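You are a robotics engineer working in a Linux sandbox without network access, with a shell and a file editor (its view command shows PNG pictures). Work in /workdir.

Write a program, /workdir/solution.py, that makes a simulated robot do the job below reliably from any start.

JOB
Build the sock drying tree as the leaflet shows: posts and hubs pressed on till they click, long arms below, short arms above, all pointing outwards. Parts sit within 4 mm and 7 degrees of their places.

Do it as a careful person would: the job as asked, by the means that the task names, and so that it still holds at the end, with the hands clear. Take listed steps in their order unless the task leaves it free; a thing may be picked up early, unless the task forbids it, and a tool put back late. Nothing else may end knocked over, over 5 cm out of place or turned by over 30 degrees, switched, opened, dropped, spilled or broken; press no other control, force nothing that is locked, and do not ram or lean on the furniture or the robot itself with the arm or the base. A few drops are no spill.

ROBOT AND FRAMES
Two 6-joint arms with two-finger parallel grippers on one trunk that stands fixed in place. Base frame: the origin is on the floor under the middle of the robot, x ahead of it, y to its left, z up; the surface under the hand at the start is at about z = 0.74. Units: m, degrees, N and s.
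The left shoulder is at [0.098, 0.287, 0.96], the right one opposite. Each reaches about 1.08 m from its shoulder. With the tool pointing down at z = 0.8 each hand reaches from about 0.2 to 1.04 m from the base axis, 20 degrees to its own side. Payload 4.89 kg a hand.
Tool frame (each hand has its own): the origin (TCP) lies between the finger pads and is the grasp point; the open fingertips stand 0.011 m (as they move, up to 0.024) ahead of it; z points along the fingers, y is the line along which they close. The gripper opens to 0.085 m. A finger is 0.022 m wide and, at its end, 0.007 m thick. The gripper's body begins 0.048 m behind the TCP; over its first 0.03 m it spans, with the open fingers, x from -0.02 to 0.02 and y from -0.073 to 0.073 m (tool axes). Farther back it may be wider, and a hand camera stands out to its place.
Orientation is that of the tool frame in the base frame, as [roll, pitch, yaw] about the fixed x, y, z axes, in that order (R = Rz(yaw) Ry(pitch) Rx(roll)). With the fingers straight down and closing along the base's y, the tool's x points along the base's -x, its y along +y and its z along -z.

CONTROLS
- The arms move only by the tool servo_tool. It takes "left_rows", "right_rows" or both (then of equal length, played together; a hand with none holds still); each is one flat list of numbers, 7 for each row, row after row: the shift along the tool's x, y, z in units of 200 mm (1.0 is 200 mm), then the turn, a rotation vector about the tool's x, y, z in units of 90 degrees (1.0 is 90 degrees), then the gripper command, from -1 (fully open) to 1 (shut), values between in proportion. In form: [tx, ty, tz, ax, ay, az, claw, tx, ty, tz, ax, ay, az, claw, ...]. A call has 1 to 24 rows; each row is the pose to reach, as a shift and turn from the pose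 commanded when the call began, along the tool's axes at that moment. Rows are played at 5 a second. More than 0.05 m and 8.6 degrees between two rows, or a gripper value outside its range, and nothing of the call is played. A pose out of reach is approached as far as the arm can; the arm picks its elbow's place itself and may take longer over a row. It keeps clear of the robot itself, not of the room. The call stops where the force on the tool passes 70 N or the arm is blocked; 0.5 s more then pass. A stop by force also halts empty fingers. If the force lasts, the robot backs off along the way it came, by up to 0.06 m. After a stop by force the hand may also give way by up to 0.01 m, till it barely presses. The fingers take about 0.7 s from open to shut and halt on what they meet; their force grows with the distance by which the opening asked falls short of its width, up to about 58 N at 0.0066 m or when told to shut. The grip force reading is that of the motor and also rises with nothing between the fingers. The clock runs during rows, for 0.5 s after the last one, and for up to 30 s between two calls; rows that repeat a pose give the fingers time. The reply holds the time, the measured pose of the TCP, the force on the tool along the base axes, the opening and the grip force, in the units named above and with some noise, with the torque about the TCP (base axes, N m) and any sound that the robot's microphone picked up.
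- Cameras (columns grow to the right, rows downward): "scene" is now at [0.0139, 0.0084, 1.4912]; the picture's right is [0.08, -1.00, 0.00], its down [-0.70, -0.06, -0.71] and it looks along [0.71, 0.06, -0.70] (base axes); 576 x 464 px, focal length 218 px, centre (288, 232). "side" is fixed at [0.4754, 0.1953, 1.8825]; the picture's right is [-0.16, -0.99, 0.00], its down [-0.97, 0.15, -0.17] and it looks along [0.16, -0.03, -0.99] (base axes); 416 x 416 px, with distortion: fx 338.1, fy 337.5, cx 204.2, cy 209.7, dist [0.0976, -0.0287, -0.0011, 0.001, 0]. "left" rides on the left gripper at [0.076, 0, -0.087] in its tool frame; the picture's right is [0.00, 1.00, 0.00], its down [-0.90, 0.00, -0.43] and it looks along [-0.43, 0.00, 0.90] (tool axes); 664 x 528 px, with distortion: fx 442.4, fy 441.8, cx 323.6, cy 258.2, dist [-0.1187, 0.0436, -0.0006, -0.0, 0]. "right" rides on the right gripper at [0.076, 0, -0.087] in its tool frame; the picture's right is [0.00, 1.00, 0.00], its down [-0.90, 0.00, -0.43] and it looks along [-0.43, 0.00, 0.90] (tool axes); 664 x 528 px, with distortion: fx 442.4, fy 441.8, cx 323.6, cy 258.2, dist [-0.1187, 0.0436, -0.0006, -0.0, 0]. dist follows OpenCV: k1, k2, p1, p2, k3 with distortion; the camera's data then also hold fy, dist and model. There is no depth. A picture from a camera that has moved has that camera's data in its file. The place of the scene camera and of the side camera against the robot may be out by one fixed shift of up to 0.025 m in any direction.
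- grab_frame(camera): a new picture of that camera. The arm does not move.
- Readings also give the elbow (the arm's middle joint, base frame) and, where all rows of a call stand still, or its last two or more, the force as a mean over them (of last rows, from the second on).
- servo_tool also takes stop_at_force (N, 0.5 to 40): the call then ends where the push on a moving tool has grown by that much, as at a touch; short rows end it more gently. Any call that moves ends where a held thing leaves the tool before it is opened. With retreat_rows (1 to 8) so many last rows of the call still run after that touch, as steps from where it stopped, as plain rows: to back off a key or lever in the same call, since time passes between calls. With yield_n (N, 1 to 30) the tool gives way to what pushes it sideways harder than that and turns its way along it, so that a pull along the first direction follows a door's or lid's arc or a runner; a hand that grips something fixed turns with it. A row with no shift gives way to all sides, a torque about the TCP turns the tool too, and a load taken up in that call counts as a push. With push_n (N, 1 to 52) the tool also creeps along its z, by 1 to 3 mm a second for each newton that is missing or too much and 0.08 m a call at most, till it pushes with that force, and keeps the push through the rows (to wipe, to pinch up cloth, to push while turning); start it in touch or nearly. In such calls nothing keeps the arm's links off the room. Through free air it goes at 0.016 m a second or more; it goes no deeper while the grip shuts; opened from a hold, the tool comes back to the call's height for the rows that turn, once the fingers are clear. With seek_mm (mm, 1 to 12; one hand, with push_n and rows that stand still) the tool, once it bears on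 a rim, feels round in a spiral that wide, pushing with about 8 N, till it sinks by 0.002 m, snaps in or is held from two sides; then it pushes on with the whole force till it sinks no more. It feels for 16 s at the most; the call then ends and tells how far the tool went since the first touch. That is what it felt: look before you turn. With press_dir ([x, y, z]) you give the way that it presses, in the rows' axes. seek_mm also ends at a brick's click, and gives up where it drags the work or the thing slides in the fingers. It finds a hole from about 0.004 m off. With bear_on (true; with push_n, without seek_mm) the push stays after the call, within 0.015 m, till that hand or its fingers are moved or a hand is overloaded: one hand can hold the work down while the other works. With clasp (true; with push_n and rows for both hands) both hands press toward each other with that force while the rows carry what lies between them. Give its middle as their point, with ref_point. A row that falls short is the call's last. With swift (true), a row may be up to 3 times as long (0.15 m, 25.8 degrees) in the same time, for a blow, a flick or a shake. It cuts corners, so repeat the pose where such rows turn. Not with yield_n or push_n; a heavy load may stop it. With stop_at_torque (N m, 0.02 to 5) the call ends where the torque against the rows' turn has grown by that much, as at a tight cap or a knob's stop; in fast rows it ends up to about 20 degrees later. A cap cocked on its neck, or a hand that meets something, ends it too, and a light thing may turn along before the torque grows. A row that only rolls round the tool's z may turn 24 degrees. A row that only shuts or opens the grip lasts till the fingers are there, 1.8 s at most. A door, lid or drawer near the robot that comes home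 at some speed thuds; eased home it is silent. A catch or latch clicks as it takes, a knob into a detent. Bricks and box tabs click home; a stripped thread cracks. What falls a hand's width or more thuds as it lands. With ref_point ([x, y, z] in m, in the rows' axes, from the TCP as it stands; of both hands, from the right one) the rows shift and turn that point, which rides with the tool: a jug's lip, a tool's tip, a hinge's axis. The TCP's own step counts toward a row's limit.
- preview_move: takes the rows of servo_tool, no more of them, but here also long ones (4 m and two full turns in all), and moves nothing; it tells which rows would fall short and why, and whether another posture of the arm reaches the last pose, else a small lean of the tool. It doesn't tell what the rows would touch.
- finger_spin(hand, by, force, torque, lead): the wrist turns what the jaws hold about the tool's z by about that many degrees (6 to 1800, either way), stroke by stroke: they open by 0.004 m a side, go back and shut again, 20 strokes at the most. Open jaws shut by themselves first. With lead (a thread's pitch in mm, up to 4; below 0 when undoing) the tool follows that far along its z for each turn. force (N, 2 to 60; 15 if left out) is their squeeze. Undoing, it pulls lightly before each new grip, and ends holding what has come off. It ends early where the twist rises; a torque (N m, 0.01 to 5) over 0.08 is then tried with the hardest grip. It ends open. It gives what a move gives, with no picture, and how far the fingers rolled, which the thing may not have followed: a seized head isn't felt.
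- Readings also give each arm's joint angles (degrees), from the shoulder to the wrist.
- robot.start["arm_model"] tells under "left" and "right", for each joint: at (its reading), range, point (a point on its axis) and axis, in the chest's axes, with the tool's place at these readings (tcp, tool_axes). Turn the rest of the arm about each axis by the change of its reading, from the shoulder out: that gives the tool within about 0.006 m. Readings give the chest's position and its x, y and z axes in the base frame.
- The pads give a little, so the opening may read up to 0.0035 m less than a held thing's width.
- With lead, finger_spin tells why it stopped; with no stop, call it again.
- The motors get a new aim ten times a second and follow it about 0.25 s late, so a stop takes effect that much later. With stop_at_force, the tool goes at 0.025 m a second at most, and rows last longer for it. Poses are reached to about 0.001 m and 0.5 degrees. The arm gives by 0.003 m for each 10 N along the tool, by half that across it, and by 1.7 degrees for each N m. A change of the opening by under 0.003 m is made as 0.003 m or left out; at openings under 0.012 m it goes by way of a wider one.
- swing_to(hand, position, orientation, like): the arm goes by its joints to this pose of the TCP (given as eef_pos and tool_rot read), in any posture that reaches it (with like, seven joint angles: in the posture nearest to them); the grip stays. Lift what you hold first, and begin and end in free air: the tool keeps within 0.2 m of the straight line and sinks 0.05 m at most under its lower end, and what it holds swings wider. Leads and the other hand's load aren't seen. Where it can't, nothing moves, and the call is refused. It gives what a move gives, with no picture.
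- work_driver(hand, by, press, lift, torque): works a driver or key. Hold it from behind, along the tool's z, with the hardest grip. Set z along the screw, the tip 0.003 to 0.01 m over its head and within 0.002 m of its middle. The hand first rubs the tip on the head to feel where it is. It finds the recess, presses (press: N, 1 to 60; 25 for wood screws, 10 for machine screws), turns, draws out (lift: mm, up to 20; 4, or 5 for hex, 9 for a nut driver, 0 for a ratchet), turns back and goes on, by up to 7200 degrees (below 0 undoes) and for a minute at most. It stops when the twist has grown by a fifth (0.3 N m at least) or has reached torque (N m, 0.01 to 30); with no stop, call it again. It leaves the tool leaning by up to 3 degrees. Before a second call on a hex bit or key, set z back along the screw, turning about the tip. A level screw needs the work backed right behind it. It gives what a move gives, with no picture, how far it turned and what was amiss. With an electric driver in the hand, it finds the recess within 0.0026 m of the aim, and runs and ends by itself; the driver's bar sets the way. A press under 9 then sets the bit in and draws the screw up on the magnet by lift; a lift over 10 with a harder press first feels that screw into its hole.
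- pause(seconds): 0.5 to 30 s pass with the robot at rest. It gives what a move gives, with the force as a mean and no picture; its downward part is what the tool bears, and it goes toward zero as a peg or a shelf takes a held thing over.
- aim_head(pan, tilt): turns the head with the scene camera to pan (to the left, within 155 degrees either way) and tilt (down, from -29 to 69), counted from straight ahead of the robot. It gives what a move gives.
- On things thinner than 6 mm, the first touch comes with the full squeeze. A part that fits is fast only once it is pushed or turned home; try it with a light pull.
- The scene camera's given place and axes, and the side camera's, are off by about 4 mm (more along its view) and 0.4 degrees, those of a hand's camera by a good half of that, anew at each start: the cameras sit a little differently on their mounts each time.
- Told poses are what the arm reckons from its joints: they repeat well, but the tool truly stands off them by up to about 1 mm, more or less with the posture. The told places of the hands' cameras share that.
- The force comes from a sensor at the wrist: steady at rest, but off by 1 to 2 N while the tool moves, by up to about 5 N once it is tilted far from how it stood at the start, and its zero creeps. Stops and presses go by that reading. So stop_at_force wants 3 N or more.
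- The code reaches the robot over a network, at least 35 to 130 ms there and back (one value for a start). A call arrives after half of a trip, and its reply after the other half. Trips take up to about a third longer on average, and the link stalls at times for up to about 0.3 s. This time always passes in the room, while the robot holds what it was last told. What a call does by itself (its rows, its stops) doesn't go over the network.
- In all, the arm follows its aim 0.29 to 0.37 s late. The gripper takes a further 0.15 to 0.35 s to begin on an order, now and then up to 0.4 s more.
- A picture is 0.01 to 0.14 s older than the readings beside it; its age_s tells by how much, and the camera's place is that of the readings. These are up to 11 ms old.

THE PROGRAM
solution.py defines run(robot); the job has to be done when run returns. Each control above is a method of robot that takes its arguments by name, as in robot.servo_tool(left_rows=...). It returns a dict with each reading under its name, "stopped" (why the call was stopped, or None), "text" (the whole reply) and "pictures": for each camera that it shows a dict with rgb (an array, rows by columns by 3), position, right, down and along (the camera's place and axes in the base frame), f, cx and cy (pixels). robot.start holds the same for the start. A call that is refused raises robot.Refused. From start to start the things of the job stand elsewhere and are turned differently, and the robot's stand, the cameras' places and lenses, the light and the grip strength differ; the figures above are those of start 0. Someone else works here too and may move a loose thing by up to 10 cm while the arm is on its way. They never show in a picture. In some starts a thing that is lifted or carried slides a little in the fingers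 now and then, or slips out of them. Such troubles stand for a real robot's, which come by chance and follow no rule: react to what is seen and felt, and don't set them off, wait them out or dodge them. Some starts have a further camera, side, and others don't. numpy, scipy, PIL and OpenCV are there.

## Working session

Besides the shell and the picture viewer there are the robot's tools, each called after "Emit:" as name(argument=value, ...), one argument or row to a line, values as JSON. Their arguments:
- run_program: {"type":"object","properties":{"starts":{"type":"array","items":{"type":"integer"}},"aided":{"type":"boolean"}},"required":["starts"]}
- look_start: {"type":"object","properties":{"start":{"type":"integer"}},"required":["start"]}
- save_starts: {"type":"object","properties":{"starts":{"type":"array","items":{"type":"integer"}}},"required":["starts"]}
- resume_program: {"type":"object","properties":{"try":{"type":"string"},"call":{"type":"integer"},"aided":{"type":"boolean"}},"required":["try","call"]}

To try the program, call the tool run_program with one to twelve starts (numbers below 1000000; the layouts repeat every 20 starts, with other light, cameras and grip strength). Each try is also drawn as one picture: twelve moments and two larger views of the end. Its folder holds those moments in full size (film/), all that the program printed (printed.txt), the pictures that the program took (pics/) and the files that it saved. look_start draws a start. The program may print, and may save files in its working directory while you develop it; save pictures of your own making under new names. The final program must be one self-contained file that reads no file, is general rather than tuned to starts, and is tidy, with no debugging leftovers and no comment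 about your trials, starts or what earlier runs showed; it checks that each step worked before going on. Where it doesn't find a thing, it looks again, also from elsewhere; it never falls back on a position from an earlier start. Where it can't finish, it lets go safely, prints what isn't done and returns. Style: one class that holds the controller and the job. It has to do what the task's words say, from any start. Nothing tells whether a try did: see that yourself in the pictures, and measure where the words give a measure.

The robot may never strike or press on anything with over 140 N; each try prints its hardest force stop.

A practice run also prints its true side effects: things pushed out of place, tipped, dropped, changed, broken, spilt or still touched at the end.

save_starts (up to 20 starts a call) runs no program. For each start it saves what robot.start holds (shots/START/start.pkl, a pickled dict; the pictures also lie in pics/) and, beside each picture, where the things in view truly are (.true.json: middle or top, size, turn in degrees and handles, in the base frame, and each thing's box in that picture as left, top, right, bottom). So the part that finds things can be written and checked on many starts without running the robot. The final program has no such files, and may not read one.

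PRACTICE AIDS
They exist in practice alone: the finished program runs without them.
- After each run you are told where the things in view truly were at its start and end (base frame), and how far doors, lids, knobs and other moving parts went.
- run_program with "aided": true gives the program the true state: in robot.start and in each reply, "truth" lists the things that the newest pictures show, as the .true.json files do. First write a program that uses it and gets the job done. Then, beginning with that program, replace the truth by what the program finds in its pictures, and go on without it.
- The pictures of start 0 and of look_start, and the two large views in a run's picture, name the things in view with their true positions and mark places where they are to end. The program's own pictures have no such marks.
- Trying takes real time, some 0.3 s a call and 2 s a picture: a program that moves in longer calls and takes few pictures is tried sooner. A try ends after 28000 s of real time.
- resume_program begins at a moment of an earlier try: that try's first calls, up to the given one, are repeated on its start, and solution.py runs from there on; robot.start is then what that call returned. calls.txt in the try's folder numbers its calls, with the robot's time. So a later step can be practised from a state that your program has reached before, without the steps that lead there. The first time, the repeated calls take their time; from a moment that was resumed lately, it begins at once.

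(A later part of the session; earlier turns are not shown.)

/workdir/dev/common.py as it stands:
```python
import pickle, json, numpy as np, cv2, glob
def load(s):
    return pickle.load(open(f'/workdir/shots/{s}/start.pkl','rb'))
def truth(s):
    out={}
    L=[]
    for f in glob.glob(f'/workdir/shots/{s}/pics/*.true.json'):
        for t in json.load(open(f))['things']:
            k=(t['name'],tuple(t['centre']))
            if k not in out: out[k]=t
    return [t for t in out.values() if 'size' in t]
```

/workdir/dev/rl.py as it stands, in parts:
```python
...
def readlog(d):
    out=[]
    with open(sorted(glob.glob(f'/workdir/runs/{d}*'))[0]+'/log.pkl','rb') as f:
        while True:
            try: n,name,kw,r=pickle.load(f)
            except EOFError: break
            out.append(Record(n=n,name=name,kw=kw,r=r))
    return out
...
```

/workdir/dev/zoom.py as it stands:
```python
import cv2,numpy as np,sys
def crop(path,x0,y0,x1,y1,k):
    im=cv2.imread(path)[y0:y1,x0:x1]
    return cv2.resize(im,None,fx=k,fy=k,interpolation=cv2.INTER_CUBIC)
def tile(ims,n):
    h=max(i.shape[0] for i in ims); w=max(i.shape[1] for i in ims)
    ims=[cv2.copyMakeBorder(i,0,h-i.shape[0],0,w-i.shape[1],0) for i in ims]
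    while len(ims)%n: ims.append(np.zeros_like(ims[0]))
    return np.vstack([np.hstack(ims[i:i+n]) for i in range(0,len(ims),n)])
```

```bash
cd /workdir; grep -v "stopped=stopped in row [0-9]* ([a-z]* hand): the force on the tool changed" runs/016_start16/dev.txt | sed -n '/^site/,/TROUBLE 203/p' | cut -c1-140 | grep -v "^  \[.*load" | head -75; grep TROUBLE runs/016_start16/dev.txt | cut -c8-60 | tail -n +10 | uniq | tr '\n' '|' | cut -c1-1200
```

```text
site [615.0, 175.0, 740.0, 0.0, 0.0, 15.0] 3.6730950833313196
spot long arm 1 left 0 [721.5, 98.5, 740.0, 0.0, 0.0, -45.0] 0.28
[39 t=105.9] pick left long arm 1 0
  [43] sight long arm 1 [632.7, 234.2, 740.0, 0.0, 0.0, -109.7] sc 0.95 f 0.97 v 1.00 
  [45] sight long arm 1 [633.0, 234.4, 740.0, 0.0, 0.0, -109.7] sc 0.95 f 0.94 v 0.94 
  [57] sight long arm 1 [721.6, 98.4, 740.0, 0.0, 0.0, -45.0] sc 0.95 f 0.95 v 0.93 
spot long arm 3 left 0 [697.2, 320.0, 740.0, 0.0, 0.0, 0.0] 0.11
[57 t=173.1] pick left long arm 3 0
  [59] sight long arm 3 [600.7, 269.6, 740.0, 0.0, 0.0, 2.0] sc 0.96 f 0.99 v 1.00 
  [61] sight long arm 3 [600.7, 269.8, 740.0, 0.0, 0.0, 2.0] sc 0.96 f 0.98 v 0.94 
  [73] sight long arm 3 [697.9, 319.5, 740.0, 0.0, 0.0, -0.2] sc 0.96 f 0.96 v 0.94 
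[73 t=200.1] pick left foot 0
  [76] sight foot [678.5, -44.7, 740.0, 0.0, 0.0, 87.1] sc 0.93 f 0.96 v 0.98 
  [78] sight foot [678.5, -44.6, 740.0, 0.0, 0.0, 87.1] sc 0.94 f 0.97 v 0.95 
  [90] sight foot [615.7, 175.3, 740.0, 0.0, 0.0, 15.0] sc 0.94 f 0.98 v 0.95 
  [100] sight foot [615.6, 175.4, 740.0, 0.0, 0.0, 14.9] sc 0.92 f 0.97 v 0.90 
  [100] calibrate foot [615.8, 175.4, 740.0, 0.0, -0.0, 15.1] sc 0.92 f 0.98 v 1.00 [-0.5, 0.6, 0.1, 0.2, 0.2, -0.1]
  [111] sight foot [614.8, 176.8, 740.0, 0.0, 0.0, 26.5] sc 0.87 f 0.42 v 0.89 
TROUBLE 111 the foot is not where it was
  [117] identify foot [615.6, 175.1, 740.0, 0.0, 0.0, 15.2] sc 0.93 f 0.99 v 1.00 
site [615.6, 175.1, 740.0, 0.0, 0.0, 15.2] 0.44444444444444897
[117 t=294.9] pick left thick post 0
  [120] sight thick post [828.0, 130.4, 740.0, 0.0, 0.0, -71.0] sc 0.70 f 0.86 v 1.00 
  [122] sight thick post [827.9, 130.5, 740.0, 0.0, 0.0, -71.0] sc 0.78 f 0.88 v 1.00 
  [128] sight foot [615.8, 175.5, 740.0, 0.0, 0.0, 15.0] sc 0.92 f 0.96 v 0.80 
  [130] sight foot [615.8, 175.4, 740.0, 0.0, 0.0, 14.9] sc 0.96 f 0.95 v 0.87 
  [132] touch 0 0 thick post 1.5
  [133] push thick post 1.3
  [134 t=333.9] stopped= heard=snap
  [134] press 20 thick post 0.1
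[137 t=338.9] pick right middle hub 0
  [140] sight middle hub [875.8, -166.1, 740.0, 0.0, 0.0, 97.4] sc 0.78 f 0.40 v 1.00 
TROUBLE 140 the middle hub is not where it was
  [144] identify middle hub [875.5, -164.2, 740.0, 0.0, 0.0, 96.4] sc 0.85 f 0.98 v 1.00 
[144 t=354.4] pick right middle hub 0
  [146] sight middle hub [875.9, -166.6, 740.0, 0.0, 0.0, 97.2] sc 0.78 f 0.34 v 1.00 
TROUBLE 146 the middle hub is not where it was
  [150] identify middle hub [875.6, -163.8, 740.0, 0.0, 0.0, 96.5] sc 0.86 f 0.98 v 1.00 
[150 t=364.6] pick right middle hub 0
  [152] sight middle hub [876.2, -166.3, 740.0, 0.0, 0.0, 97.5] sc 0.78 f 0.42 v 1.00 
TROUBLE 152 the middle hub is not where it was
  [156] identify middle hub [875.5, -163.9, 740.0, 0.0, 0.0, 6.5] sc 0.85 f 0.98 v 1.00 
[156 t=374.6] pick right middle hub 0
  [158] sight middle hub [873.5, -164.1, 740.0, 0.0, 0.0, 6.5] sc 0.82 f 0.32 v 1.00 
TROUBLE 158 the middle hub is not where it was
  [162] identify middle hub [875.7, -163.9, 740.0, 0.0, 0.0, 96.4] sc 0.89 f 0.97 v 1.00 
[162 t=389.8] pick right middle hub 0
  [165] sight middle hub [876.0, -166.1, 740.0, 0.0, 0.0, 97.1] sc 0.78 f 0.35 v 1.00 
TROUBLE 165 the middle hub is not where it was
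  [169] identify middle hub [875.5, -163.8, 740.0, 0.0, 0.0, 96.5] sc 0.86 f 0.97 v 1.00 
[169 t=406.0] pick right middle hub 0
  [171] sight middle hub [876.1, -166.2, 740.0, 0.0, 0.0, 97.0] sc 0.78 f 0.32 v 1.00 
TROUBLE 171 the middle hub is not where it was
  [175] identify middle hub [875.2, -163.9, 734.0, 0.0, 0.2, 6.5] sc 0.86 f 0.98 v 1.00 
[175 t=416.5] pick right middle hub 0
  [177] sight middle hub [875.7, -164.3, 733.8, 0.1, -0.1, 6.5] sc 0.89 f 1.00 v 1.00 
  [179] sight middle hub [875.5, -164.2, 740.0, 0.0, 0.0, 6.5] sc 0.88 f 0.99 v 1.00 
  [185] sight foot [614.7, 175.1, 740.0, 0.0, 0.0, 15.1] sc 0.93 f 0.39 v 0.78 
TROUBLE 185 the foot is not where it was
  [194] identify foot [615.6, 175.2, 740.0, 0.0, 0.0, 15.9] sc 0.96 f 0.92 v 1.00 
  [203] sight middle hub [537.6, -320.0, 740.0, 0.0, 0.0, 0.1] sc 0.79 f 0.24 v 1.00 
TROUBLE 203 the middle hub is not where it was
 339 the knob hub is not where it was| 347 the knob hub is not where it was| 355 the knob hub is not where it was| 363 the knob hub is not where it was| 371 the knob hub is not where it was| 377 the knob hub is not where it was| 385 the knob hub is not where it was| 393 the knob hub is not where it was| 432 the foot is not where it was| 442 the short arm has slid far in the fingers| 488 the foot is not where it was| 515 the short arm has slid far in the fingers| 538 the foot is not where it was| 581 the short arm is not seen between the fingers| 603 the foot is not where it was| 691 the short arm is not seen between the fingers| 712 the short arm is not seen between the fingers| 734 the foot is not where it was| 778 the foot is not where it was| 821 the foot is not where it was| 863 the short arm is not seen between the fingers| 887 the foot is not where it was| 928 the short arm is not seen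 between the fingers| 952 the foot is not where it was| 982 the short arm has been tried too often|
```

```bash
cd /workdir; grep -h "calibrate\|^  \[[23][0-9]\] sight" runs/016_start16/dev.txt | cut -c1-150;  grep -h "calibrate" runs/01[56]_*/dev.txt | sed 's/.*sc//' | sort -k3 | awk '{print}' | head -12; cd dev; python - <<'EOF'
from rl import *
L=readlog('016_start16'); print([(e.n,e.kw['camera'][0]) for e in L[:112] if e.name=='grab_frame'])
EOF
```

```text
  [29] sight foot [681.9, -42.8, 740.0, 0.0, 0.0, 87.8] sc 0.93 f 0.97 v 0.89 
  [29] calibrate foot [678.5, -44.8, 740.0, 0.0, 0.0, 87.4] sc 0.77 f 0.97 v 1.00 [-0.1, 1.8, 2.0, -0.3, -0.4, 0.2]
  [39] sight foot [676.2, -43.9, 733.9, 0.1, -0.3, 87.3] sc 0.92 f 0.91 v 0.90 
  [39] calibrate foot [678.4, -44.6, 733.9, 0.1, -0.3, 88.0] sc 0.85 f 0.94 v 1.00 [1.7, -0.8, 0.1, -0.3, 0.1, -0.2]
  [100] calibrate foot [615.8, 175.4, 740.0, 0.0, -0.0, 15.1] sc 0.92 f 0.98 v 1.00 [-0.5, 0.6, 0.1, 0.2, 0.2, -0.1]
 0.86 f 0.94 v 1.00 [-0.2, -1.8, -2.2, -0.0, -0.2, -0.0]
 0.91 f 0.94 v 1.00 [-0.3, -0.4, 0.1, -0.1, 0.1, -0.2]
 0.90 f 0.94 v 1.00 [-0.4, -0.3, -0.0, -0.0, 0.2, -0.2]
 0.82 f 0.94 v 1.00 [0.4, 2.2, -4.5, -0.4, 0.2, -0.3]
 0.85 f 0.94 v 1.00 [1.7, -0.8, 0.1, -0.3, 0.1, -0.2]
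 0.92 f 0.95 v 1.00 [-0.1, 0.3, -0.2, 0.0, -0.0, 0.0]
 0.92 f 0.95 v 1.00 [-0.4, -0.9, -0.2, -0.2, 0.1, -0.1]
 0.91 f 0.95 v 1.00 [-0.4, 0.5, 0.1, 0.1, 0.1, -0.1]
 0.91 f 0.95 v 1.00 [-0.6, -1.3, -0.4, -0.2, 0.3, -0.1]
 0.90 f 0.95 v 1.00 [0.2, -0.1, -0.0, -0.0, -0.0, -0.1]
 0.89 f 0.95 v 1.00 [0.2, -0.8, -1.9, -0.1, 0.2, 0.0]
 0.91 f 0.95 v 1.00 [0.5, 0.3, -0.0, 0.0, -0.1, 0.1]
[(3, 'l'), (5, 'l'), (7, 'l'), (9, 'l'), (12, 'r'), (14, 'r'), (16, 'r'), (18, 'r'), (22, 'l'), (24, 'l'), (27, 'l'), (29, 'l'), (32, 'r'), (34, 'r'), (37, 'r'), (39, 'r'), (43, 'l'), (45, 'l'), (51, 'l'), (57, 'l'), (59, 'l'), (61, 'l'), (67, 'l'), (73, 'l'), (76, 'l'), (78, 'l'), (84, 'l'), (90, 'l'), (93, 'l'), (95, 'l'), (98, 'l'), (100, 'l'), (104, 'r'), (106, 'r'), (109, 'r'), (111, 'r')]
```

```bash
cd /workdir; ls; ls dev dev/src; wc -l dev/src/*; cat dev/build.sh; cat dev/wrap.py; cat dev/x_dev.py
```

```text
__pycache__
dev
pics
runs
shots
solution.py
start0
view
dev:
base.py
build.sh
c1.py
common.py
draw.py
e1.py
e2.py
e3.py
e4.py
e5.py
ed.py
k1.py
lay.py
layouts.txt
m1.py
m2.py
m3.py
m4.py
meas.py
paint.pkl
replay.py
rl.py
sol_015.py
src
src_bak1
src_bak2
sum.sh
t1.py
t10.py
t11.py
t12.py
t13.py
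t14.py
t15.py
t16.py
t17.py
t18.py
t19.py
t2.py
t20.py
t21.py
t22.py
t23.py
t24.py
t24.sh
t25.py
t26.py
t27.py
t28.py
t3.py
t30.py
t31.py
t32.py
t33.py
t34.py
t4.py
t5.py
t6.py
t7.py
t8.py
t9.py
vt.py
wrap.py
wrap_patch.py
x_dev.py
x_prec.py
x_survey.py
zoom.py

dev/src:
p1_shapes.py
p2_vision.py
p3_space.py
p4_job.py
p5_robot.py
p6_plan.py
p7_steps.py
  210 dev/src/p1_shapes.py
  355 dev/src/p2_vision.py
  149 dev/src/p3_space.py
  141 dev/src/p4_job.py
  378 dev/src/p5_robot.py
  161 dev/src/p6_plan.py
  275 dev/src/p7_steps.py
 1669 total
#!/bin/bash
# build.sh [extra dev files]
cd /workdir; cat dev/src/p[1-9]*.py "$@" > solution.py; python -m py_compile solution.py


# ======== DEV WRAPPER ========
import pickle as _pk, time as _time, traceback as _tb
def _log(*a):
    with open('dev.txt','a') as f: print(*a, file=f)
class _Proxy:
    def __init__(s, robot):
        s._r = robot; s.start = robot.start; s.Refused = robot.Refused; s.n = 0; s.log = []; s.t = 0; s.truth=robot.start.get('truth')
        s._keep('start', {}, robot.start)
    def _keep(s, name, kw, r):
        q = dict(r)
        if q.get('pictures'):
            q['pictures'] = {k: {**p, 'rgb': cv2.imencode('.png', p['rgb'])[1]} for k, p in q['pictures'].items()}
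        with open('log.pkl', 'ab') as f: _pk.dump((s.n, name, kw, q), f)
    def __getattr__(s, name):
        def call(**kw):
            s.n += 1
            r = getattr(s._r, name)(**kw)
            s._keep(name, kw, r); s.t = r.get('time', s.t)
            if r.get('truth'): s.truth=r['truth']
            if r.get('stopped') or r.get('heard'):
                _log(f'  [{s.n} t={s.t}] stopped={(r.get("stopped") or "")[:110]} heard={r.get("heard")}')
            return r
        return call
def _ps(p): return np.r_[p[:3,3]*1000,Rotation.from_matrix(p[:3,:3]).as_euler('xyz',degrees=True)].round(1).tolist()
class Dev(TreeBuilder):
    def __setattr__(s, k, v):
        object.__setattr__(s, k, v)
        if k == 'dbg' and isinstance(v, tuple):
            what, name, r = v
            if isinstance(r, Record):
                p = r.pose
                if what == 'load':
                    h = next(h for h in s.loads if s.loads[h].name == name); p = inverse(PADS) @ inverse(s.tools[h]) @ r.pose @ inverse(s.loads[h].grip) @ PADS
                _log(f'  [{s.robot.n}] {what} {name} {_ps(p)} sc {r.score:.2f} f {r.found:.2f} v {r.in_sight:.2f}', _ps(r.seat) if what == 'calibrate' else '')
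            else:
                _log(f'  [{s.robot.n}] {what} {name} {r*1000:.1f}')
    def pick(s, hand, name, grasp):
        _log(f'[{s.robot.n} t={s.robot.t}] pick', hand, name, grasp); return super().pick(hand, name, grasp)
_log0 = _log
def _log(*a):
    _log0(*a)
    if a[0] == 'TROUBLE' and _B[0].setbacks < 12:
        _pk.dump({k: v for k, v in vars(_B[0]).items() if k not in ('robot', 'dbg')}, open(f'state_{a[1]}.pkl', 'wb'))
_B = []
def run(robot):
    b = Dev(_Proxy(robot)); _B[:] = [b]; t = _time.time(); err = ''
    try: b.build()
    except Exception as e: err = repr(e); _log(_tb.format_exc()[-1500:])
    print('real', round(_time.time() - t), 'sim', b.robot.t, 'built', len(b.tree) - 1, err)
```

```bash
cd /workdir/dev/src; cat p1_shapes.py p2_vision.py
```

```text
"""Builds the sock drying tree of the leaflet with a two-armed robot.

Order of work: foot, thick post, middle hub, four long arms, thin post, knob hub, four short arms.
Every part has a shape made of convex solids.  The hand cameras find the parts by fitting these
shapes to their pictures, and the same shapes keep the hands' routes clear.  Poses are 4 x 4
matrices in the base frame, lengths are metres and angles degrees unless a name says otherwise.
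"""
from collections import Counter
from functools import lru_cache
from itertools import product
from types import SimpleNamespace as Record

import cv2
import numpy as np
from scipy import ndimage
from scipy.optimize import linear_sum_assignment
from scipy.spatial import ConvexHull
from scipy.spatial.distance import cdist
from scipy.spatial.transform import Rotation

MM = 0.001
TABLE = 0.74
HANDS = ("left", "right")
FULL_OPENING = 0.085


# ---------------------------------------------------------------------------------------------
# Poses
# ---------------------------------------------------------------------------------------------

def frame(x=0.0, y=0.0, z=0.0, roll=0.0, pitch=0.0, yaw=0.0):
    pose = np.eye(4)
    pose[:3, :3] = Rotation.from_euler("xyz", [roll, pitch, yaw], degrees=True).as_matrix()
    pose[:3, 3] = x, y, z
    return pose


def twist(values):
    """The pose given by a shift and a rotation vector in radians."""
    pose = np.eye(4)
    pose[:3, :3] = cv2.Rodrigues(np.array(values[3:], float))[0]
    pose[:3, 3] = values[:3]
    return pose


def untwist(pose):
    return np.append(pose[:3, 3], Rotation.from_matrix(pose[:3, :3]).as_rotvec())


def inverse(pose):
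    return np.linalg.inv(pose)


def apply(pose, points):
    return np.asarray(points) @ pose[:3, :3].T + pose[:3, 3]


def shifted(pose, x=0.0, y=0.0, z=0.0):
    """The pose moved along the base axes."""
    result = pose.copy()
    result[:3, 3] += x, y, z
    return result


def unit(vectors):
    return vectors / np.maximum(np.linalg.norm(vectors, axis=-1, keepdims=True), 1e-12)


def yaw_of(pose):
    return np.degrees(np.arctan2(pose[1, 0], pose[0, 0]))


def distance(a, b):
    return np.linalg.norm(a[:3, 3] - b[:3, 3])


def angle(a, b):
    cosine = (np.trace(a[:3, :3].T @ b[:3, :3]) - 1) / 2
    return np.degrees(np.arccos(np.clip(cosine, -1, 1)))


UP = np.array([0.0, 0.0, 1.0])
DOWN = frame(pitch=180)
PADS = frame(z=0.007)          # the middle of the fingers' hold on a part, in the tool frame


def swung(grip, pitch):
    """A held part's pose in the tool frame after it has turned that far between the pads."""
    return PADS @ frame(pitch=pitch) @ inverse(PADS) @ grip


# ---------------------------------------------------------------------------------------------
# Shapes (drawn in millimetres)
# ---------------------------------------------------------------------------------------------

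def edge_samples(start, end, normal_a, normal_b, spacing=2 * MM):
    """Points along an edge: place, direction and the normals of the faces that meet there."""
    count = max(1, round(np.linalg.norm(end - start) / spacing))
    places = start + np.outer((np.arange(count) + 0.5) / count, end - start)
    return np.stack(np.broadcast_arrays(places, unit(end - start), normal_a, normal_b), axis=1)


def solid(paint, corners, rounding=0.0, rims=(), is_round=False):
    """A convex body with rounded edges; rims are lines on its top that have shade to their left."""
    corners = np.array(corners, float) * MM
    middle, half = (corners.max(0) + corners.min(0)) / 2, np.ptp(corners, axis=0) / 2
    core = middle + (corners - middle) * (1 - rounding * MM / half)
    hull = ConvexHull(core)
    normals = hull.equations[:, :3]
    edges = [edge_samples(*core[np.delete(hull.simplices[i], k)], normals[i], normals[j])
             for i, neighbours in enumerate(hull.neighbors) for k, j in enumerate(neighbours)
             if j > i and normals[i] @ normals[j] < 0.99999]
    lines = [np.column_stack([np.array(rim) * MM, [corners[:, 2].max()] * 2]) for rim in rims]
    rims = [edge_samples(start, end, UP, np.cross(UP, unit(end - start)), MM) for start, end in lines]
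    planes = np.unique(hull.equations.round(7), axis=0) - [0, 0, 0, rounding * MM]
    return Record(paint=paint, pose=np.eye(4), corners=corners, middle=middle, half=half,
                  is_round=is_round, rounding=rounding * MM, planes=planes,
                  edges=np.concatenate(edges), rims=np.concatenate([np.zeros((0, 4, 3)), *rims]))


def hole(half, x=0.0, y=0.0, yaw=0.0):
    """The rims of a square hole."""
    return [apply(frame(x, y, yaw=yaw + side), [[half, 1 - half, 0], [half, half - 1, 0]])[:, :2]
            for side in range(0, 360, 90)]


def box(paint, xs, ys, zs, rounding=0.0, rims=()):
    return solid(paint, list(product(xs, ys, zs)), rounding, rims)


def square(paint, profile):
    """A body of square section; the profile lists (half width, height)."""
    return solid(paint, [(x, y, z) for size, z in profile for x in (-size, size) for y in (-size, size)])


def turned(paint, profile, rounding=0.0, rims=(), sides=32):
    """A round body; the profile lists (radius, height)."""
    angles = np.arange(sides) * 2 * np.pi / sides
    spread = 1 + (np.pi / sides) ** 2 / 3
    corners = [(r * spread * np.cos(a), r * spread * np.sin(a), z) for r, z in profile for a in angles]
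    return solid(paint, corners, rounding, rims, is_round=True)


def placed(shape, pose):
    return [Record(**{**vars(body), "pose": pose @ body.pose}) for body in shape]


def arm_shape(paint, length, clips):
    """Bar, peg and slotted clips.  The origin is at the peg's tip and x points outwards."""
    return ([box(paint, (-4.5, length), (-6, 6), (21, 34), 1.0, [((-3.8, -4.5), (-3.8, 4.5))]),
             square(paint, [(3.5, 0), (4.5, 2), (4.5, 21)])]
            + [box(paint, (x - 6, x + 6), (-10, 10), (0, 21), 0.2) for x in length - 12 - 45 * np.arange(clips)])


def post_shape(band, half):
    return [square("wood", [(half, 30), (half, 96), (half - 1.5, 100)]),
            square(band, [(half - 1.5, 0), (half, 4), (half, 30)])]


HOLE_RADIUS = 21.5
HUB_BODY = box("white", (-29.5, 29.5), (-29.5, 29.5), (0, 26), 2.0,
               [rim for x, y in ((1, 0), (0, 1), (-1, 0), (0, -1)) for rim in hole(4.75, x * HOLE_RADIUS, y * HOLE_RADIUS)])
SHAPES = {
    "foot": [turned("white", [(86, 0), (86, 12), (16, 22)], sides=48),
             turned("teal", [(16.2, 22), (16.2, 42)], 0.5, hole(9.8))],
    "thick post": post_shape("teal", 9.5),
    "middle hub": [HUB_BODY, turned("orange", [(13.5, 26), (13.5, 46)], 0.5, hole(7.8, yaw=45))],
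    "long arm": arm_shape("teal", 170, 3),
    "thin post": post_shape("orange", 7.5),
    "knob hub": [HUB_BODY, turned("black", [(9, 32), (12.2, 42), (12.2, 49), (11, 51.3), (9, 52)]),
                 turned("black", [(12, 26), (9, 32)])],
    "short arm": arm_shape("orange", 120, 2),
    "holder": [box("wood", (-60, 60), (-25, 25), (0, 24), 1.5)],
}
IN_HOLDER = {"thick post": frame(-32 * MM), "thin post": frame(32 * MM)}


def corners_of(shape):
    return np.concatenate([apply(body.pose, body.corners) for body in shape])


def middle_of(shape, pose):
    corners = corners_of(shape)
    return apply(pose, (corners.min(axis=0) + corners.max(axis=0)) / 2)


def resting(shape, roll):
    """The pose in which the shape, rolled that far, touches a level top with its middle over the origin."""
    corners = apply(frame(roll=roll), corners_of(shape))
    low, high = corners.min(axis=0), corners.max(axis=0)
    return frame(*-(low + high)[:2] / 2, -low[2], roll=roll)


def gripper_shape(opening):
    """The fingers and the palm as the hand's camera sees them, in the tool frame."""
    gap, tip = opening / 2 / MM, fingertip(opening) / MM
    links = [(7, [(gap + 5, tip - 7), (gap + 13, tip - 7), (gap + 24, tip - 46), (gap + 5, tip - 46)]),
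             (15, [(gap + 20, tip - 48), (gap + 33, tip - 45), (74, -68), (70, -85), (45, -85)]),
             (19, [(gap + 1, tip - 44), (gap + 12, tip - 40), (gap + 24, tip - 46), (30, -85), (6, -85)])]
    shape = [box("black", (-14, 14), (-42, 42), (-90, -50))]
    for side in (-1, 1):
        shape.append(box("black", (-11.5, 11.5), (side * gap, side * (gap + 8)), (tip - 39, tip - 1)))
        shape += [solid("black", [(x, side * y, z) for x in (-half, half) for y, z in outline]) for half, outline in links]
    return shape


def fingertip(opening):
    """How far the fingertips stand ahead of the TCP; they swing on links 57 mm long."""
    return np.sqrt(0.057 ** 2 - (opening / 2 - 0.006) ** 2) - 0.033


# ---------------------------------------------------------------------------------------------
# Pictures
# ---------------------------------------------------------------------------------------------

PAINTS = ("teal", "orange", "wood", "white", "black")

# How far the pose of a thing may be off: in mm along and degrees about level axes.
ON_TABLE = (6, 6, 0.3, 0.05, 0.05, 5)
NEAR_TABLE = (8, 8, 3, 0.3, 0.3, 8)    # as a camera that is not calibrated sees it
ANYHOW = (8, 8, 6, 6, 6, 8)


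def ramp(values, low, high):
    return np.clip((values - low) / (high - low), 0, 1)


def paint_maps(rgb, table):
    """How much each pixel looks like each paint, judged against the colour of the table top."""
    logs = np.log(np.maximum(cv2.GaussianBlur(rgb, (0, 0), 1.0), 0) + 4)
    relative = logs - np.log(table + 4).astype(np.float32)
    red, blue = relative[..., 0] - relative[..., 1], relative[..., 2] - relative[..., 1]
    light, warm = relative.mean(axis=2), ramp(red - blue, 0.25, 0.45)
    orange = ramp(red + 0.4 * np.maximum(blue, -0.5) + 0.1 * np.maximum(light, -0.3), 0.26, 0.32)
    maps = {"teal": ramp(np.maximum(blue, 0) - red, 0.12, 0.32), "orange": orange, "wood": warm * (1 - orange)}
    neutral = (1 - warm) * (1 - orange) * ramp(red + blue / 2 + 0.2 * np.maximum(light, 0), 0.05, 0.12)
    maps["white"] = neutral * ramp(light, -0.55, -0.3)
    maps["black"] = neutral - maps["white"]
    maps["table"] = np.clip(1 - sum(maps.values()), 0, 1) * ramp(light, -1.0, -0.6)
    return maps


@lru_cache(maxsize=4)
def lens_maps(width, height, fx, fy, cx, cy, distortion, border):
    real = np.array([[fx, 0, cx], [0, fy, cy], [0, 0, 1]])
    ideal = np.array([[fx, 0, cx + border], [0, fx, cy + border], [0, 0, 1]])
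    size = (width + 2 * border, height + 2 * border)
    columns, rows = cv2.initUndistortRectifyMap(real, np.array(distortion), None, ideal, size, cv2.CV_32FC1)
    return columns, rows, (columns > 1) & (columns < width - 2) & (rows > 1) & (rows < height - 2)


def told_pose(picture):
    """The camera's pose as the robot gives it."""
    pose = frame(*picture["position"])
    pose[:3, :3] = Rotation.from_matrix(np.array([picture[k] for k in ("right", "down", "along")]).T).as_matrix()
    return pose


def pinhole_view(picture, pose, border=24):
    """The picture freed of distortion."""
    height, width = picture["rgb"].shape[:2]
    columns, rows, framed = lens_maps(width, height, picture["f"], picture.get("fy", picture["f"]), picture["cx"],
                                      picture["cy"], tuple(picture.get("dist", np.zeros(5))), border)
    rgb = cv2.remap(picture["rgb"], columns, rows, cv2.INTER_CUBIC, borderMode=cv2.BORDER_REPLICATE)
    return Record(rgb=rgb.astype(np.float32), framed=framed, usable=framed, pose=pose, f=picture["f"],
                  centre=np.array([picture["cx"], picture["cy"]]) + border)


def without(view, shape):
    """The view with the pixels that the shape covers left out."""
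    return Record(**{**vars(view), "usable": view.usable & (render(view, shape) == 0)})


def table_colour(view):
    """The median of the pixels that have the table's pale green, or None if there are few."""
    pixels = cv2.blur(view.rgb, (5, 5))[view.usable][::7]
    logs = np.log(np.maximum(pixels, 0) + 4)
    greenness = logs[:, 1] - (logs[:, 0] + logs[:, 2]) / 2
    chosen = (greenness > 0.07) & (greenness < 0.25) & (pixels[:, 1] > 60) & (np.abs(logs[:, 0] - logs[:, 2]) < 0.3)
    return np.median(pixels[chosen], axis=0) if chosen.mean() > 0.1 else None


def project(view, points, pose=None):
    pose = view.pose if pose is None else pose
    local = (np.asarray(points) - pose[:3, 3]) @ pose[:3, :3]
    return view.centre + view.f * local[..., :2] / np.maximum(local[..., 2:], 0.005)


def on_level(view, pixels, height):
    """Where the pixels' rays meet the level plane at that height."""
    pixels = np.asarray(pixels, float)
    rays = np.concatenate([(pixels - view.centre) / view.f, np.ones_like(pixels[..., :1])], -1) @ view.pose[:3, :3].T
    return view.pose[:3, 3] + rays * (height - view.pose[2, 3]) / np.minimum(rays[..., 2:], -0.01)


def sample(image, pixels):
    if not pixels.size:
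        return np.zeros(pixels.shape[:2])
    return cv2.remap(np.asarray(image, np.float32), np.ascontiguousarray(pixels, np.float32), None, cv2.INTER_LINEAR)


def fill(image, pixels, value):
    outline = np.clip(pixels * 16, -2e5, 2e5).round().astype(np.int32)
    cv2.fillConvexPoly(image, cv2.convexHull(outline), value, shift=4)


def render(view, shape, others=()):
    """A picture that holds the number of each paint, from one on; the others' numbers are negative."""
    image = np.zeros(view.usable.shape, np.int16)
    bodies = [(body, 1) for body in shape] + [(body, -1) for body in others]
    eye, along = view.pose[:3, 3], view.pose[:3, 2]
    for body, sign in sorted(bodies, key=lambda item: -np.linalg.norm(apply(item[0].pose, item[0].middle) - eye)):
        corners = apply(body.pose, body.corners)
        if ((corners - eye) @ along).max() > 0.02:
            fill(image, project(view, corners), sign * (PAINTS.index(body.paint) + 1))
    return image


def grown(mask, size):
    return cv2.dilate(mask.astype(np.uint8), np.ones((size, size))) > 0


def crossing(body, eye, points):
    """Where the rays from the eye enter the body, as a share of the way to the points."""
    back = inverse(body.pose)
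    start = apply(back, eye)
    outside = body.planes[:, :3] @ start + body.planes[:, 3]
    rate = (apply(back, points) - start) @ body.planes[:, :3].T
    share = -outside / np.where(np.abs(rate) < 1e-12, 1e-12, rate)
    enter = np.where(rate < 0, share, 0).max(axis=1)
    leave = np.where(rate >= 0, share, np.inf).min(axis=1)
    return np.where(enter < leave, enter, np.inf)


def ray_gap(eye, points, place):
    """How far the rays from the eye through the points pass from the place."""
    return np.linalg.norm(np.cross(unit(points - eye), place - eye), axis=1)


def visible_edges(view, shape, others):
    """Points on the shape's outlines and hole rims that the camera can see.

    glance says how flatly the face beside each point is seen; such faces mirror their surroundings.
    """
    eye = view.pose[:3, 3]
    pieces = []
    for number, body in enumerate(shape):
        local_eye = apply(inverse(body.pose), eye)
        for is_rim, samples in enumerate((body.edges, body.rims)):
            place, along, normal_a, normal_b = samples.transpose(1, 0, 2)
            sight = unit(local_eye - place)
            facing_a, facing_b = (normal_a * sight).sum(1), (normal_b * sight).sum(1)
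            outward = unit(np.cross(along, sight))
            outward *= np.sign((outward * (normal_b if is_rim else normal_a + normal_b)).sum(1))[:, None]
            shown = (facing_a > 0 if is_rim else facing_a * facing_b < 0) & (np.abs((sight * along).sum(1)) < 0.985)
            place = apply(body.pose, place + outward * body.rounding * (not is_rim))
            labels = np.tile([number, PAINTS.index(body.paint), is_rim], (len(place), 1))
            pieces.append(np.column_stack([place, outward @ body.pose[:3, :3].T, along @ body.pose[:3, :3].T,
                                           1 - np.maximum(facing_a, facing_b), labels])[shown])
    rows = np.concatenate(pieces)
    rows = rows[sample(~grown(~view.usable, 5), project(view, rows[None, :, :3]))[0] > 0.99]
    place, outward, along, glance = rows[:, :3], rows[:, 3:6], rows[:, 6:9], rows[:, 9]
    owner, paint, is_rim = rows[:, 10:].astype(int).T
    shown = np.ones(len(rows), bool)
    for number, body in enumerate(shape + others if len(rows) else []):
        if ray_gap(eye, place, apply(body.pose, body.middle)).min() < np.linalg.norm(body.half) + MM:
            inner, outer = (crossing(body, eye, place + side * outward * 0.7 * MM) for side in (-1, 1))
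            blends_in = (paint == PAINTS.index(body.paint)) & (is_rim == 0) & (outer < 1.3)
            shown &= (owner == number) | (np.minimum(inner, outer) > 0.99) & ~blends_in
    return Record(place=place[shown], outward=outward[shown], along=along[shown], glance=glance[shown],
                  paint=paint[shown], is_rim=is_rim[shown] == 1)


def match_edges(view, edges, reach):
    """Looks across each edge point, up to reach pixels each way, for the edge in the picture."""
    pixels = project(view, edges.place)
    along = unit(project(view, edges.place + 0.1 * MM * edges.along) - pixels)
    across = along[:, ::-1] * [1, -1]
    across *= np.sign(((project(view, edges.place + 0.1 * MM * edges.outward) - pixels) * across).sum(1))[:, None]
    steps = np.arange(-2 * round(reach) - 2, 2 * round(reach) + 3) / 2

    def profile(image, offset):
        line = pixels[:, None] + (steps + offset)[None, :, None] * across[:, None]
        return sum(sample(image, line + k * along[:, None]) for k in (-1, 0, 1)) / 3

    change = profile(view.rgb, 0.75) - profile(view.rgb, -0.75)
    strength = np.linalg.norm(change, axis=2)
    weight = np.zeros_like(strength)
    for number in np.unique(edges.paint):
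        inside, outside = (profile(view.paints[PAINTS[number]], offset) for offset in (-2, 2))
        contrast = 1 - outside * (0.4 if PAINTS[number] in ("white", "wood") else 0.9)
        contrast = np.where(edges.is_rim[:, None], np.where(change.sum(2) < 0, 1, 0.3), contrast)
        inside = np.maximum(inside, 0.05 + 0.45 * ramp(edges.glance, 0.4, 0.6)[:, None])
        weight = np.where((edges.paint == number)[:, None], inside * contrast, weight)
    peak = np.zeros(strength.shape, bool)
    peak[:, 1:-1] = (strength[:, 1:-1] >= strength[:, :-2]) & (strength[:, 1:-1] > strength[:, 2:])
    score = peak * np.sqrt(np.maximum(strength - 5, 0)) * weight
    best = np.clip((score * np.exp(-0.5 * (steps / reach) ** 2)).argmax(axis=1), 1, len(steps) - 2)
    before, at, after = (strength[np.arange(len(best)), best + k] for k in (-1, 0, 1))
    offset = steps[best] + 0.25 * np.clip((before - after) / np.minimum(before - 2 * at + after, -1e-6), -1, 1)
    return Record(pixels=pixels + offset[:, None] * across, across=across, offset=offset,
                  weight=ramp(score[np.arange(len(best)), best], 0.5, 4.0))


def fit(views, shape, guess, spread, others=(), reaches=(8, 5, 3, 2), pivot=np.eye(4), mount_spread=(), flanks=1.0):
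    """Fits the shape's pose to the edges in the views.

    spread says how far the guess may be off: in mm along and degrees about the axes of the pivot,
    a frame in the shape.  With mount_spread the camera's seat on the hand is fitted as well.
    Gives the pose, that seat, the share of the expected edges that were found in place, and their weight.
    """
    scale = np.array([*spread, *mount_spread]) * np.tile([MM] * 3 + [np.pi / 180] * 3, 1 + bool(mount_spread))
    values, base, back = np.zeros(len(scale) + 1), guess @ pivot, inverse(pivot)
    cameras = [view.pose for view in views]
    error = weight = worth = np.zeros(0)

    def poses(values):
        moves = values[:-1] * scale
        return base @ twist(moves[:6]) @ back, twist(moves[6:]) if mount_spread else np.eye(4)

    def misfit(values):
        pose, seat = poses(values)
        halo = 0.3 * values[-1]
        return np.concatenate([((project(view, apply(pose, points), camera @ seat) - match.pixels)
                                * match.across).sum(1) + halo for view, camera, points, match in matches])

    for reach in reaches:
        pose, seat = poses(values)
        matches = []
        for view, camera in zip(views, cameras):
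            view = Record(**{**vars(view), "pose": camera @ seat})
            edges = visible_edges(view, placed(shape, pose), list(others))
            if len(edges.place):
                matches.append((view, camera, apply(inverse(pose), edges.place), match_edges(view, edges, reach)))
        if not matches:
            break
        weight = np.concatenate([match.weight for *_, match in matches])
        worth = np.concatenate([np.where(np.abs(match.across[:, 0]) > 0.7, flanks, 1) for *_, match in matches])
        for _ in range(5):
            error = misfit(values)
            slope = np.stack([misfit(values + step) - error for step in 0.01 * np.eye(len(values))], 1) / 0.01
            trust = 0.5 * weight * worth / (1 + (error / (0.25 * reach)) ** 2)
            values = values - np.linalg.solve(slope.T @ (trust[:, None] * slope) + np.eye(len(values)),
                                              slope.T @ (trust * error) + values)
        error = misfit(values)
    pose, seat = poses(values)
    found = np.sum((np.abs(error) < 1.0) & (weight > 0.2)) / max(len(error), 20)
    return Record(pose=pose, seat=seat, found=found, support=np.exp(-0.5 * (error / 0.6) ** 2) @ (weight * worth))


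def agreement(view, shape, others=()):
    """Gives how well the picture's paints fill the shape and end at it, and how much of it is in sight."""
    whole, labels = render(view, shape) > 0, render(view, shape, others)
    inside = (labels > 0) & view.usable
    if inside.sum() < 30:
        return 0.0, 0.0
    around = grown(inside, 11) & ~grown(whole, 3) & view.usable
    scores, weights = [], []
    for number in np.unique(labels[inside]):
        paint, area, rim = view.paints[PAINTS[number - 1]], inside & (labels == number), around & (labels != -number)
        scores.append(paint[area].mean() - 0.4 * paint[rim].sum() / max(rim.sum(), 30))
        weights.append(np.sqrt(area.sum()))
    corners = project(view, corners_of(shape))
    score = np.exp(np.average(np.log(np.maximum(scores, 0.02)), weights=weights))
    return score, sample(view.framed, corners[None]).mean() * inside.sum() / whole.sum()


def crosswise_contrast(view, shape, others):
    """How clearly the paints end at those outlines of the shape that run from left to right in the view."""
    edges = visible_edges(view, shape, others)
    pixels = project(view, edges.place)
    across = unit(project(view, edges.place + 0.1 * MM * edges.outward) - pixels)
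    lines = pixels[:, None] + np.array([-3, -1.5, 1.5, 3])[:, None] * across[:, None]
    weight = ~edges.is_rim * (np.abs(across[:, 1]) > 0.7) * np.where(edges.glance > 0.6, 0.2, 1)
    return sum(weight @ (sample(view.paints[PAINTS[number]], lines) @ [1, 1, -1, -1] * (edges.paint == number))
               for number in np.unique(edges.paint))


def best_matches(view, free_paints, shape, postures, seed, size):
    """Slides pictures of the shape in each posture over the seed pixel; gives the poses that match best.

    size is the shape's width in pixels; the work is done at a scale that makes it about 60.
    """
    scale = min(1.0, 60 / size)
    small = Record(pose=view.pose, f=view.f * scale, centre=(view.centre - seed) * scale + 80, usable=np.ones((160, 160)))
    warp = np.column_stack([scale * np.eye(2), 80 - scale * seed])
    known = cv2.warpAffine(view.usable.astype(np.float32), warp, (160, 160))
    paints = {number: cv2.warpAffine(cv2.GaussianBlur(free_paints[paint], (0, 0), 0.4 / scale), warp, (160, 160))
              for number, paint in enumerate(PAINTS, 1) if any(body.paint == paint for body in shape)}
    level = TABLE + 0.02
    matches = []
    for posture in postures:
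        pose = frame(*on_level(view, seed, level)[:2], TABLE) @ posture
        labels = render(small, placed(shape, pose))
        left, top, width, height = cv2.boundingRect(grown(labels, 5).astype(np.uint8))
        labels = labels[top:top + height, left:left + width]
        rim = grown(labels, 5) & (labels == 0)
        score, total = 0, 1e-9
        for number in set(paints) & set(np.unique(labels)):
            area = labels == number
            kernel = (area / area.sum() - 0.7 * rim / max(rim.sum(), 1)).astype(np.float32)
            score += np.sqrt(area.sum()) * cv2.matchTemplate(paints[number] + 0.4 * (1 - known), kernel, cv2.TM_CCORR)
            total += np.sqrt(area.sum())
        if np.ndim(score):
            rows, columns = np.nonzero(grown(labels, 3))
            rows, columns = np.clip(80 - rows, 0, score.shape[0] - 1), np.clip(80 - columns, 0, score.shape[1] - 1)
            best = score[rows, columns].argmax()
            shift = np.array([columns[best] - left, rows[best] - top]) / scale
            move = on_level(view, seed + shift, level) - on_level(view, seed, level)
            matches.append((score[rows[best], columns[best]] / total, shifted(pose, *move)))
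    matches.sort(key=lambda match: -match[0])
    chosen = []
    for score, pose in matches:
        if score > max(0.25, matches[0][0] - 0.15) and all(angle(pose, other) > 25 for other in chosen):
            chosen.append(pose)
    return chosen[:5]


def examine(views, shape, guess, spread, others=(), **options):
    """Fits the shape and rates the result in the view that shows the most of it."""
    result = fit(views, shape, guess, spread, others, **options)
    result.score, result.in_sight = max((agreement(view, placed(shape, result.pose), others) for view in views),
                                        key=lambda rating: rating[1])
    result.is_good = result.score > 0.5 and result.found > 0.45 and result.in_sight > 0.1
    result.merit = result.score + result.found
    return result


def level_pivot(shape, pose):
    """A frame in the shape that lies at its middle and stands level while the shape has that pose."""
    return inverse(pose) @ frame(*middle_of(shape, pose))


def detect(view, shape, postures, spread, others, area):
    """All the places in the view, and in that area of the map, where the shape rests in one of the postures."""
    others, results = list(others), []
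    width = np.linalg.norm(np.ptp(corners_of(shape), axis=0))
    places = on_level(view, np.indices(view.usable.shape[::-1]).T, TABLE + 0.02)
    sizes = width * view.f / np.linalg.norm(places - view.pose[:3, 3], axis=2)

    def unexplained():
        labels = render(view, others)
        return {paint: view.paints[paint] * (view.usable & ~grown(labels == number, 5))
                for number, paint in enumerate(PAINTS, 1)}

    paints = unexplained()
    blobs = cv2.GaussianBlur(paints[shape[0].paint], (0, 0), 0.003 * sizes.max() / width)
    _, labels, boxes, _ = cv2.connectedComponentsWithStats((blobs > 0.5).astype(np.uint8))
    extent = boxes[:, 2:4].max(axis=1)[labels] / sizes
    untried = (blobs > 0.5) & (extent > 0.3) & (extent < 2.5) & map_value(area, places)
    for _ in range(12):
        if not untried.any():
            break
        seed = np.array(cv2.minMaxLoc(cv2.blur(blobs, (15, 15)) * untried)[3])
        size = sizes[seed[1], seed[0]]
        fits = [examine([view], shape, guess, spread, others, reaches=(size / 16, 5, 3, 2), pivot=level_pivot(shape, guess))
                for guess in best_matches(view, paints, shape, postures, seed, size)]
        best = max(fits, key=lambda result: result.merit, default=None)
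        if best and best.is_good and best.in_sight > 0.25:
            results.append(best)
            others += placed(shape, best.pose)
            paints = unexplained()
            untried &= ~grown(render(view, placed(shape, best.pose)), 11)
        untried &= cv2.circle(np.ones(untried.shape, np.uint8), seed.tolist(), round(size / 2.5), 0, -1) > 0
    return results
```

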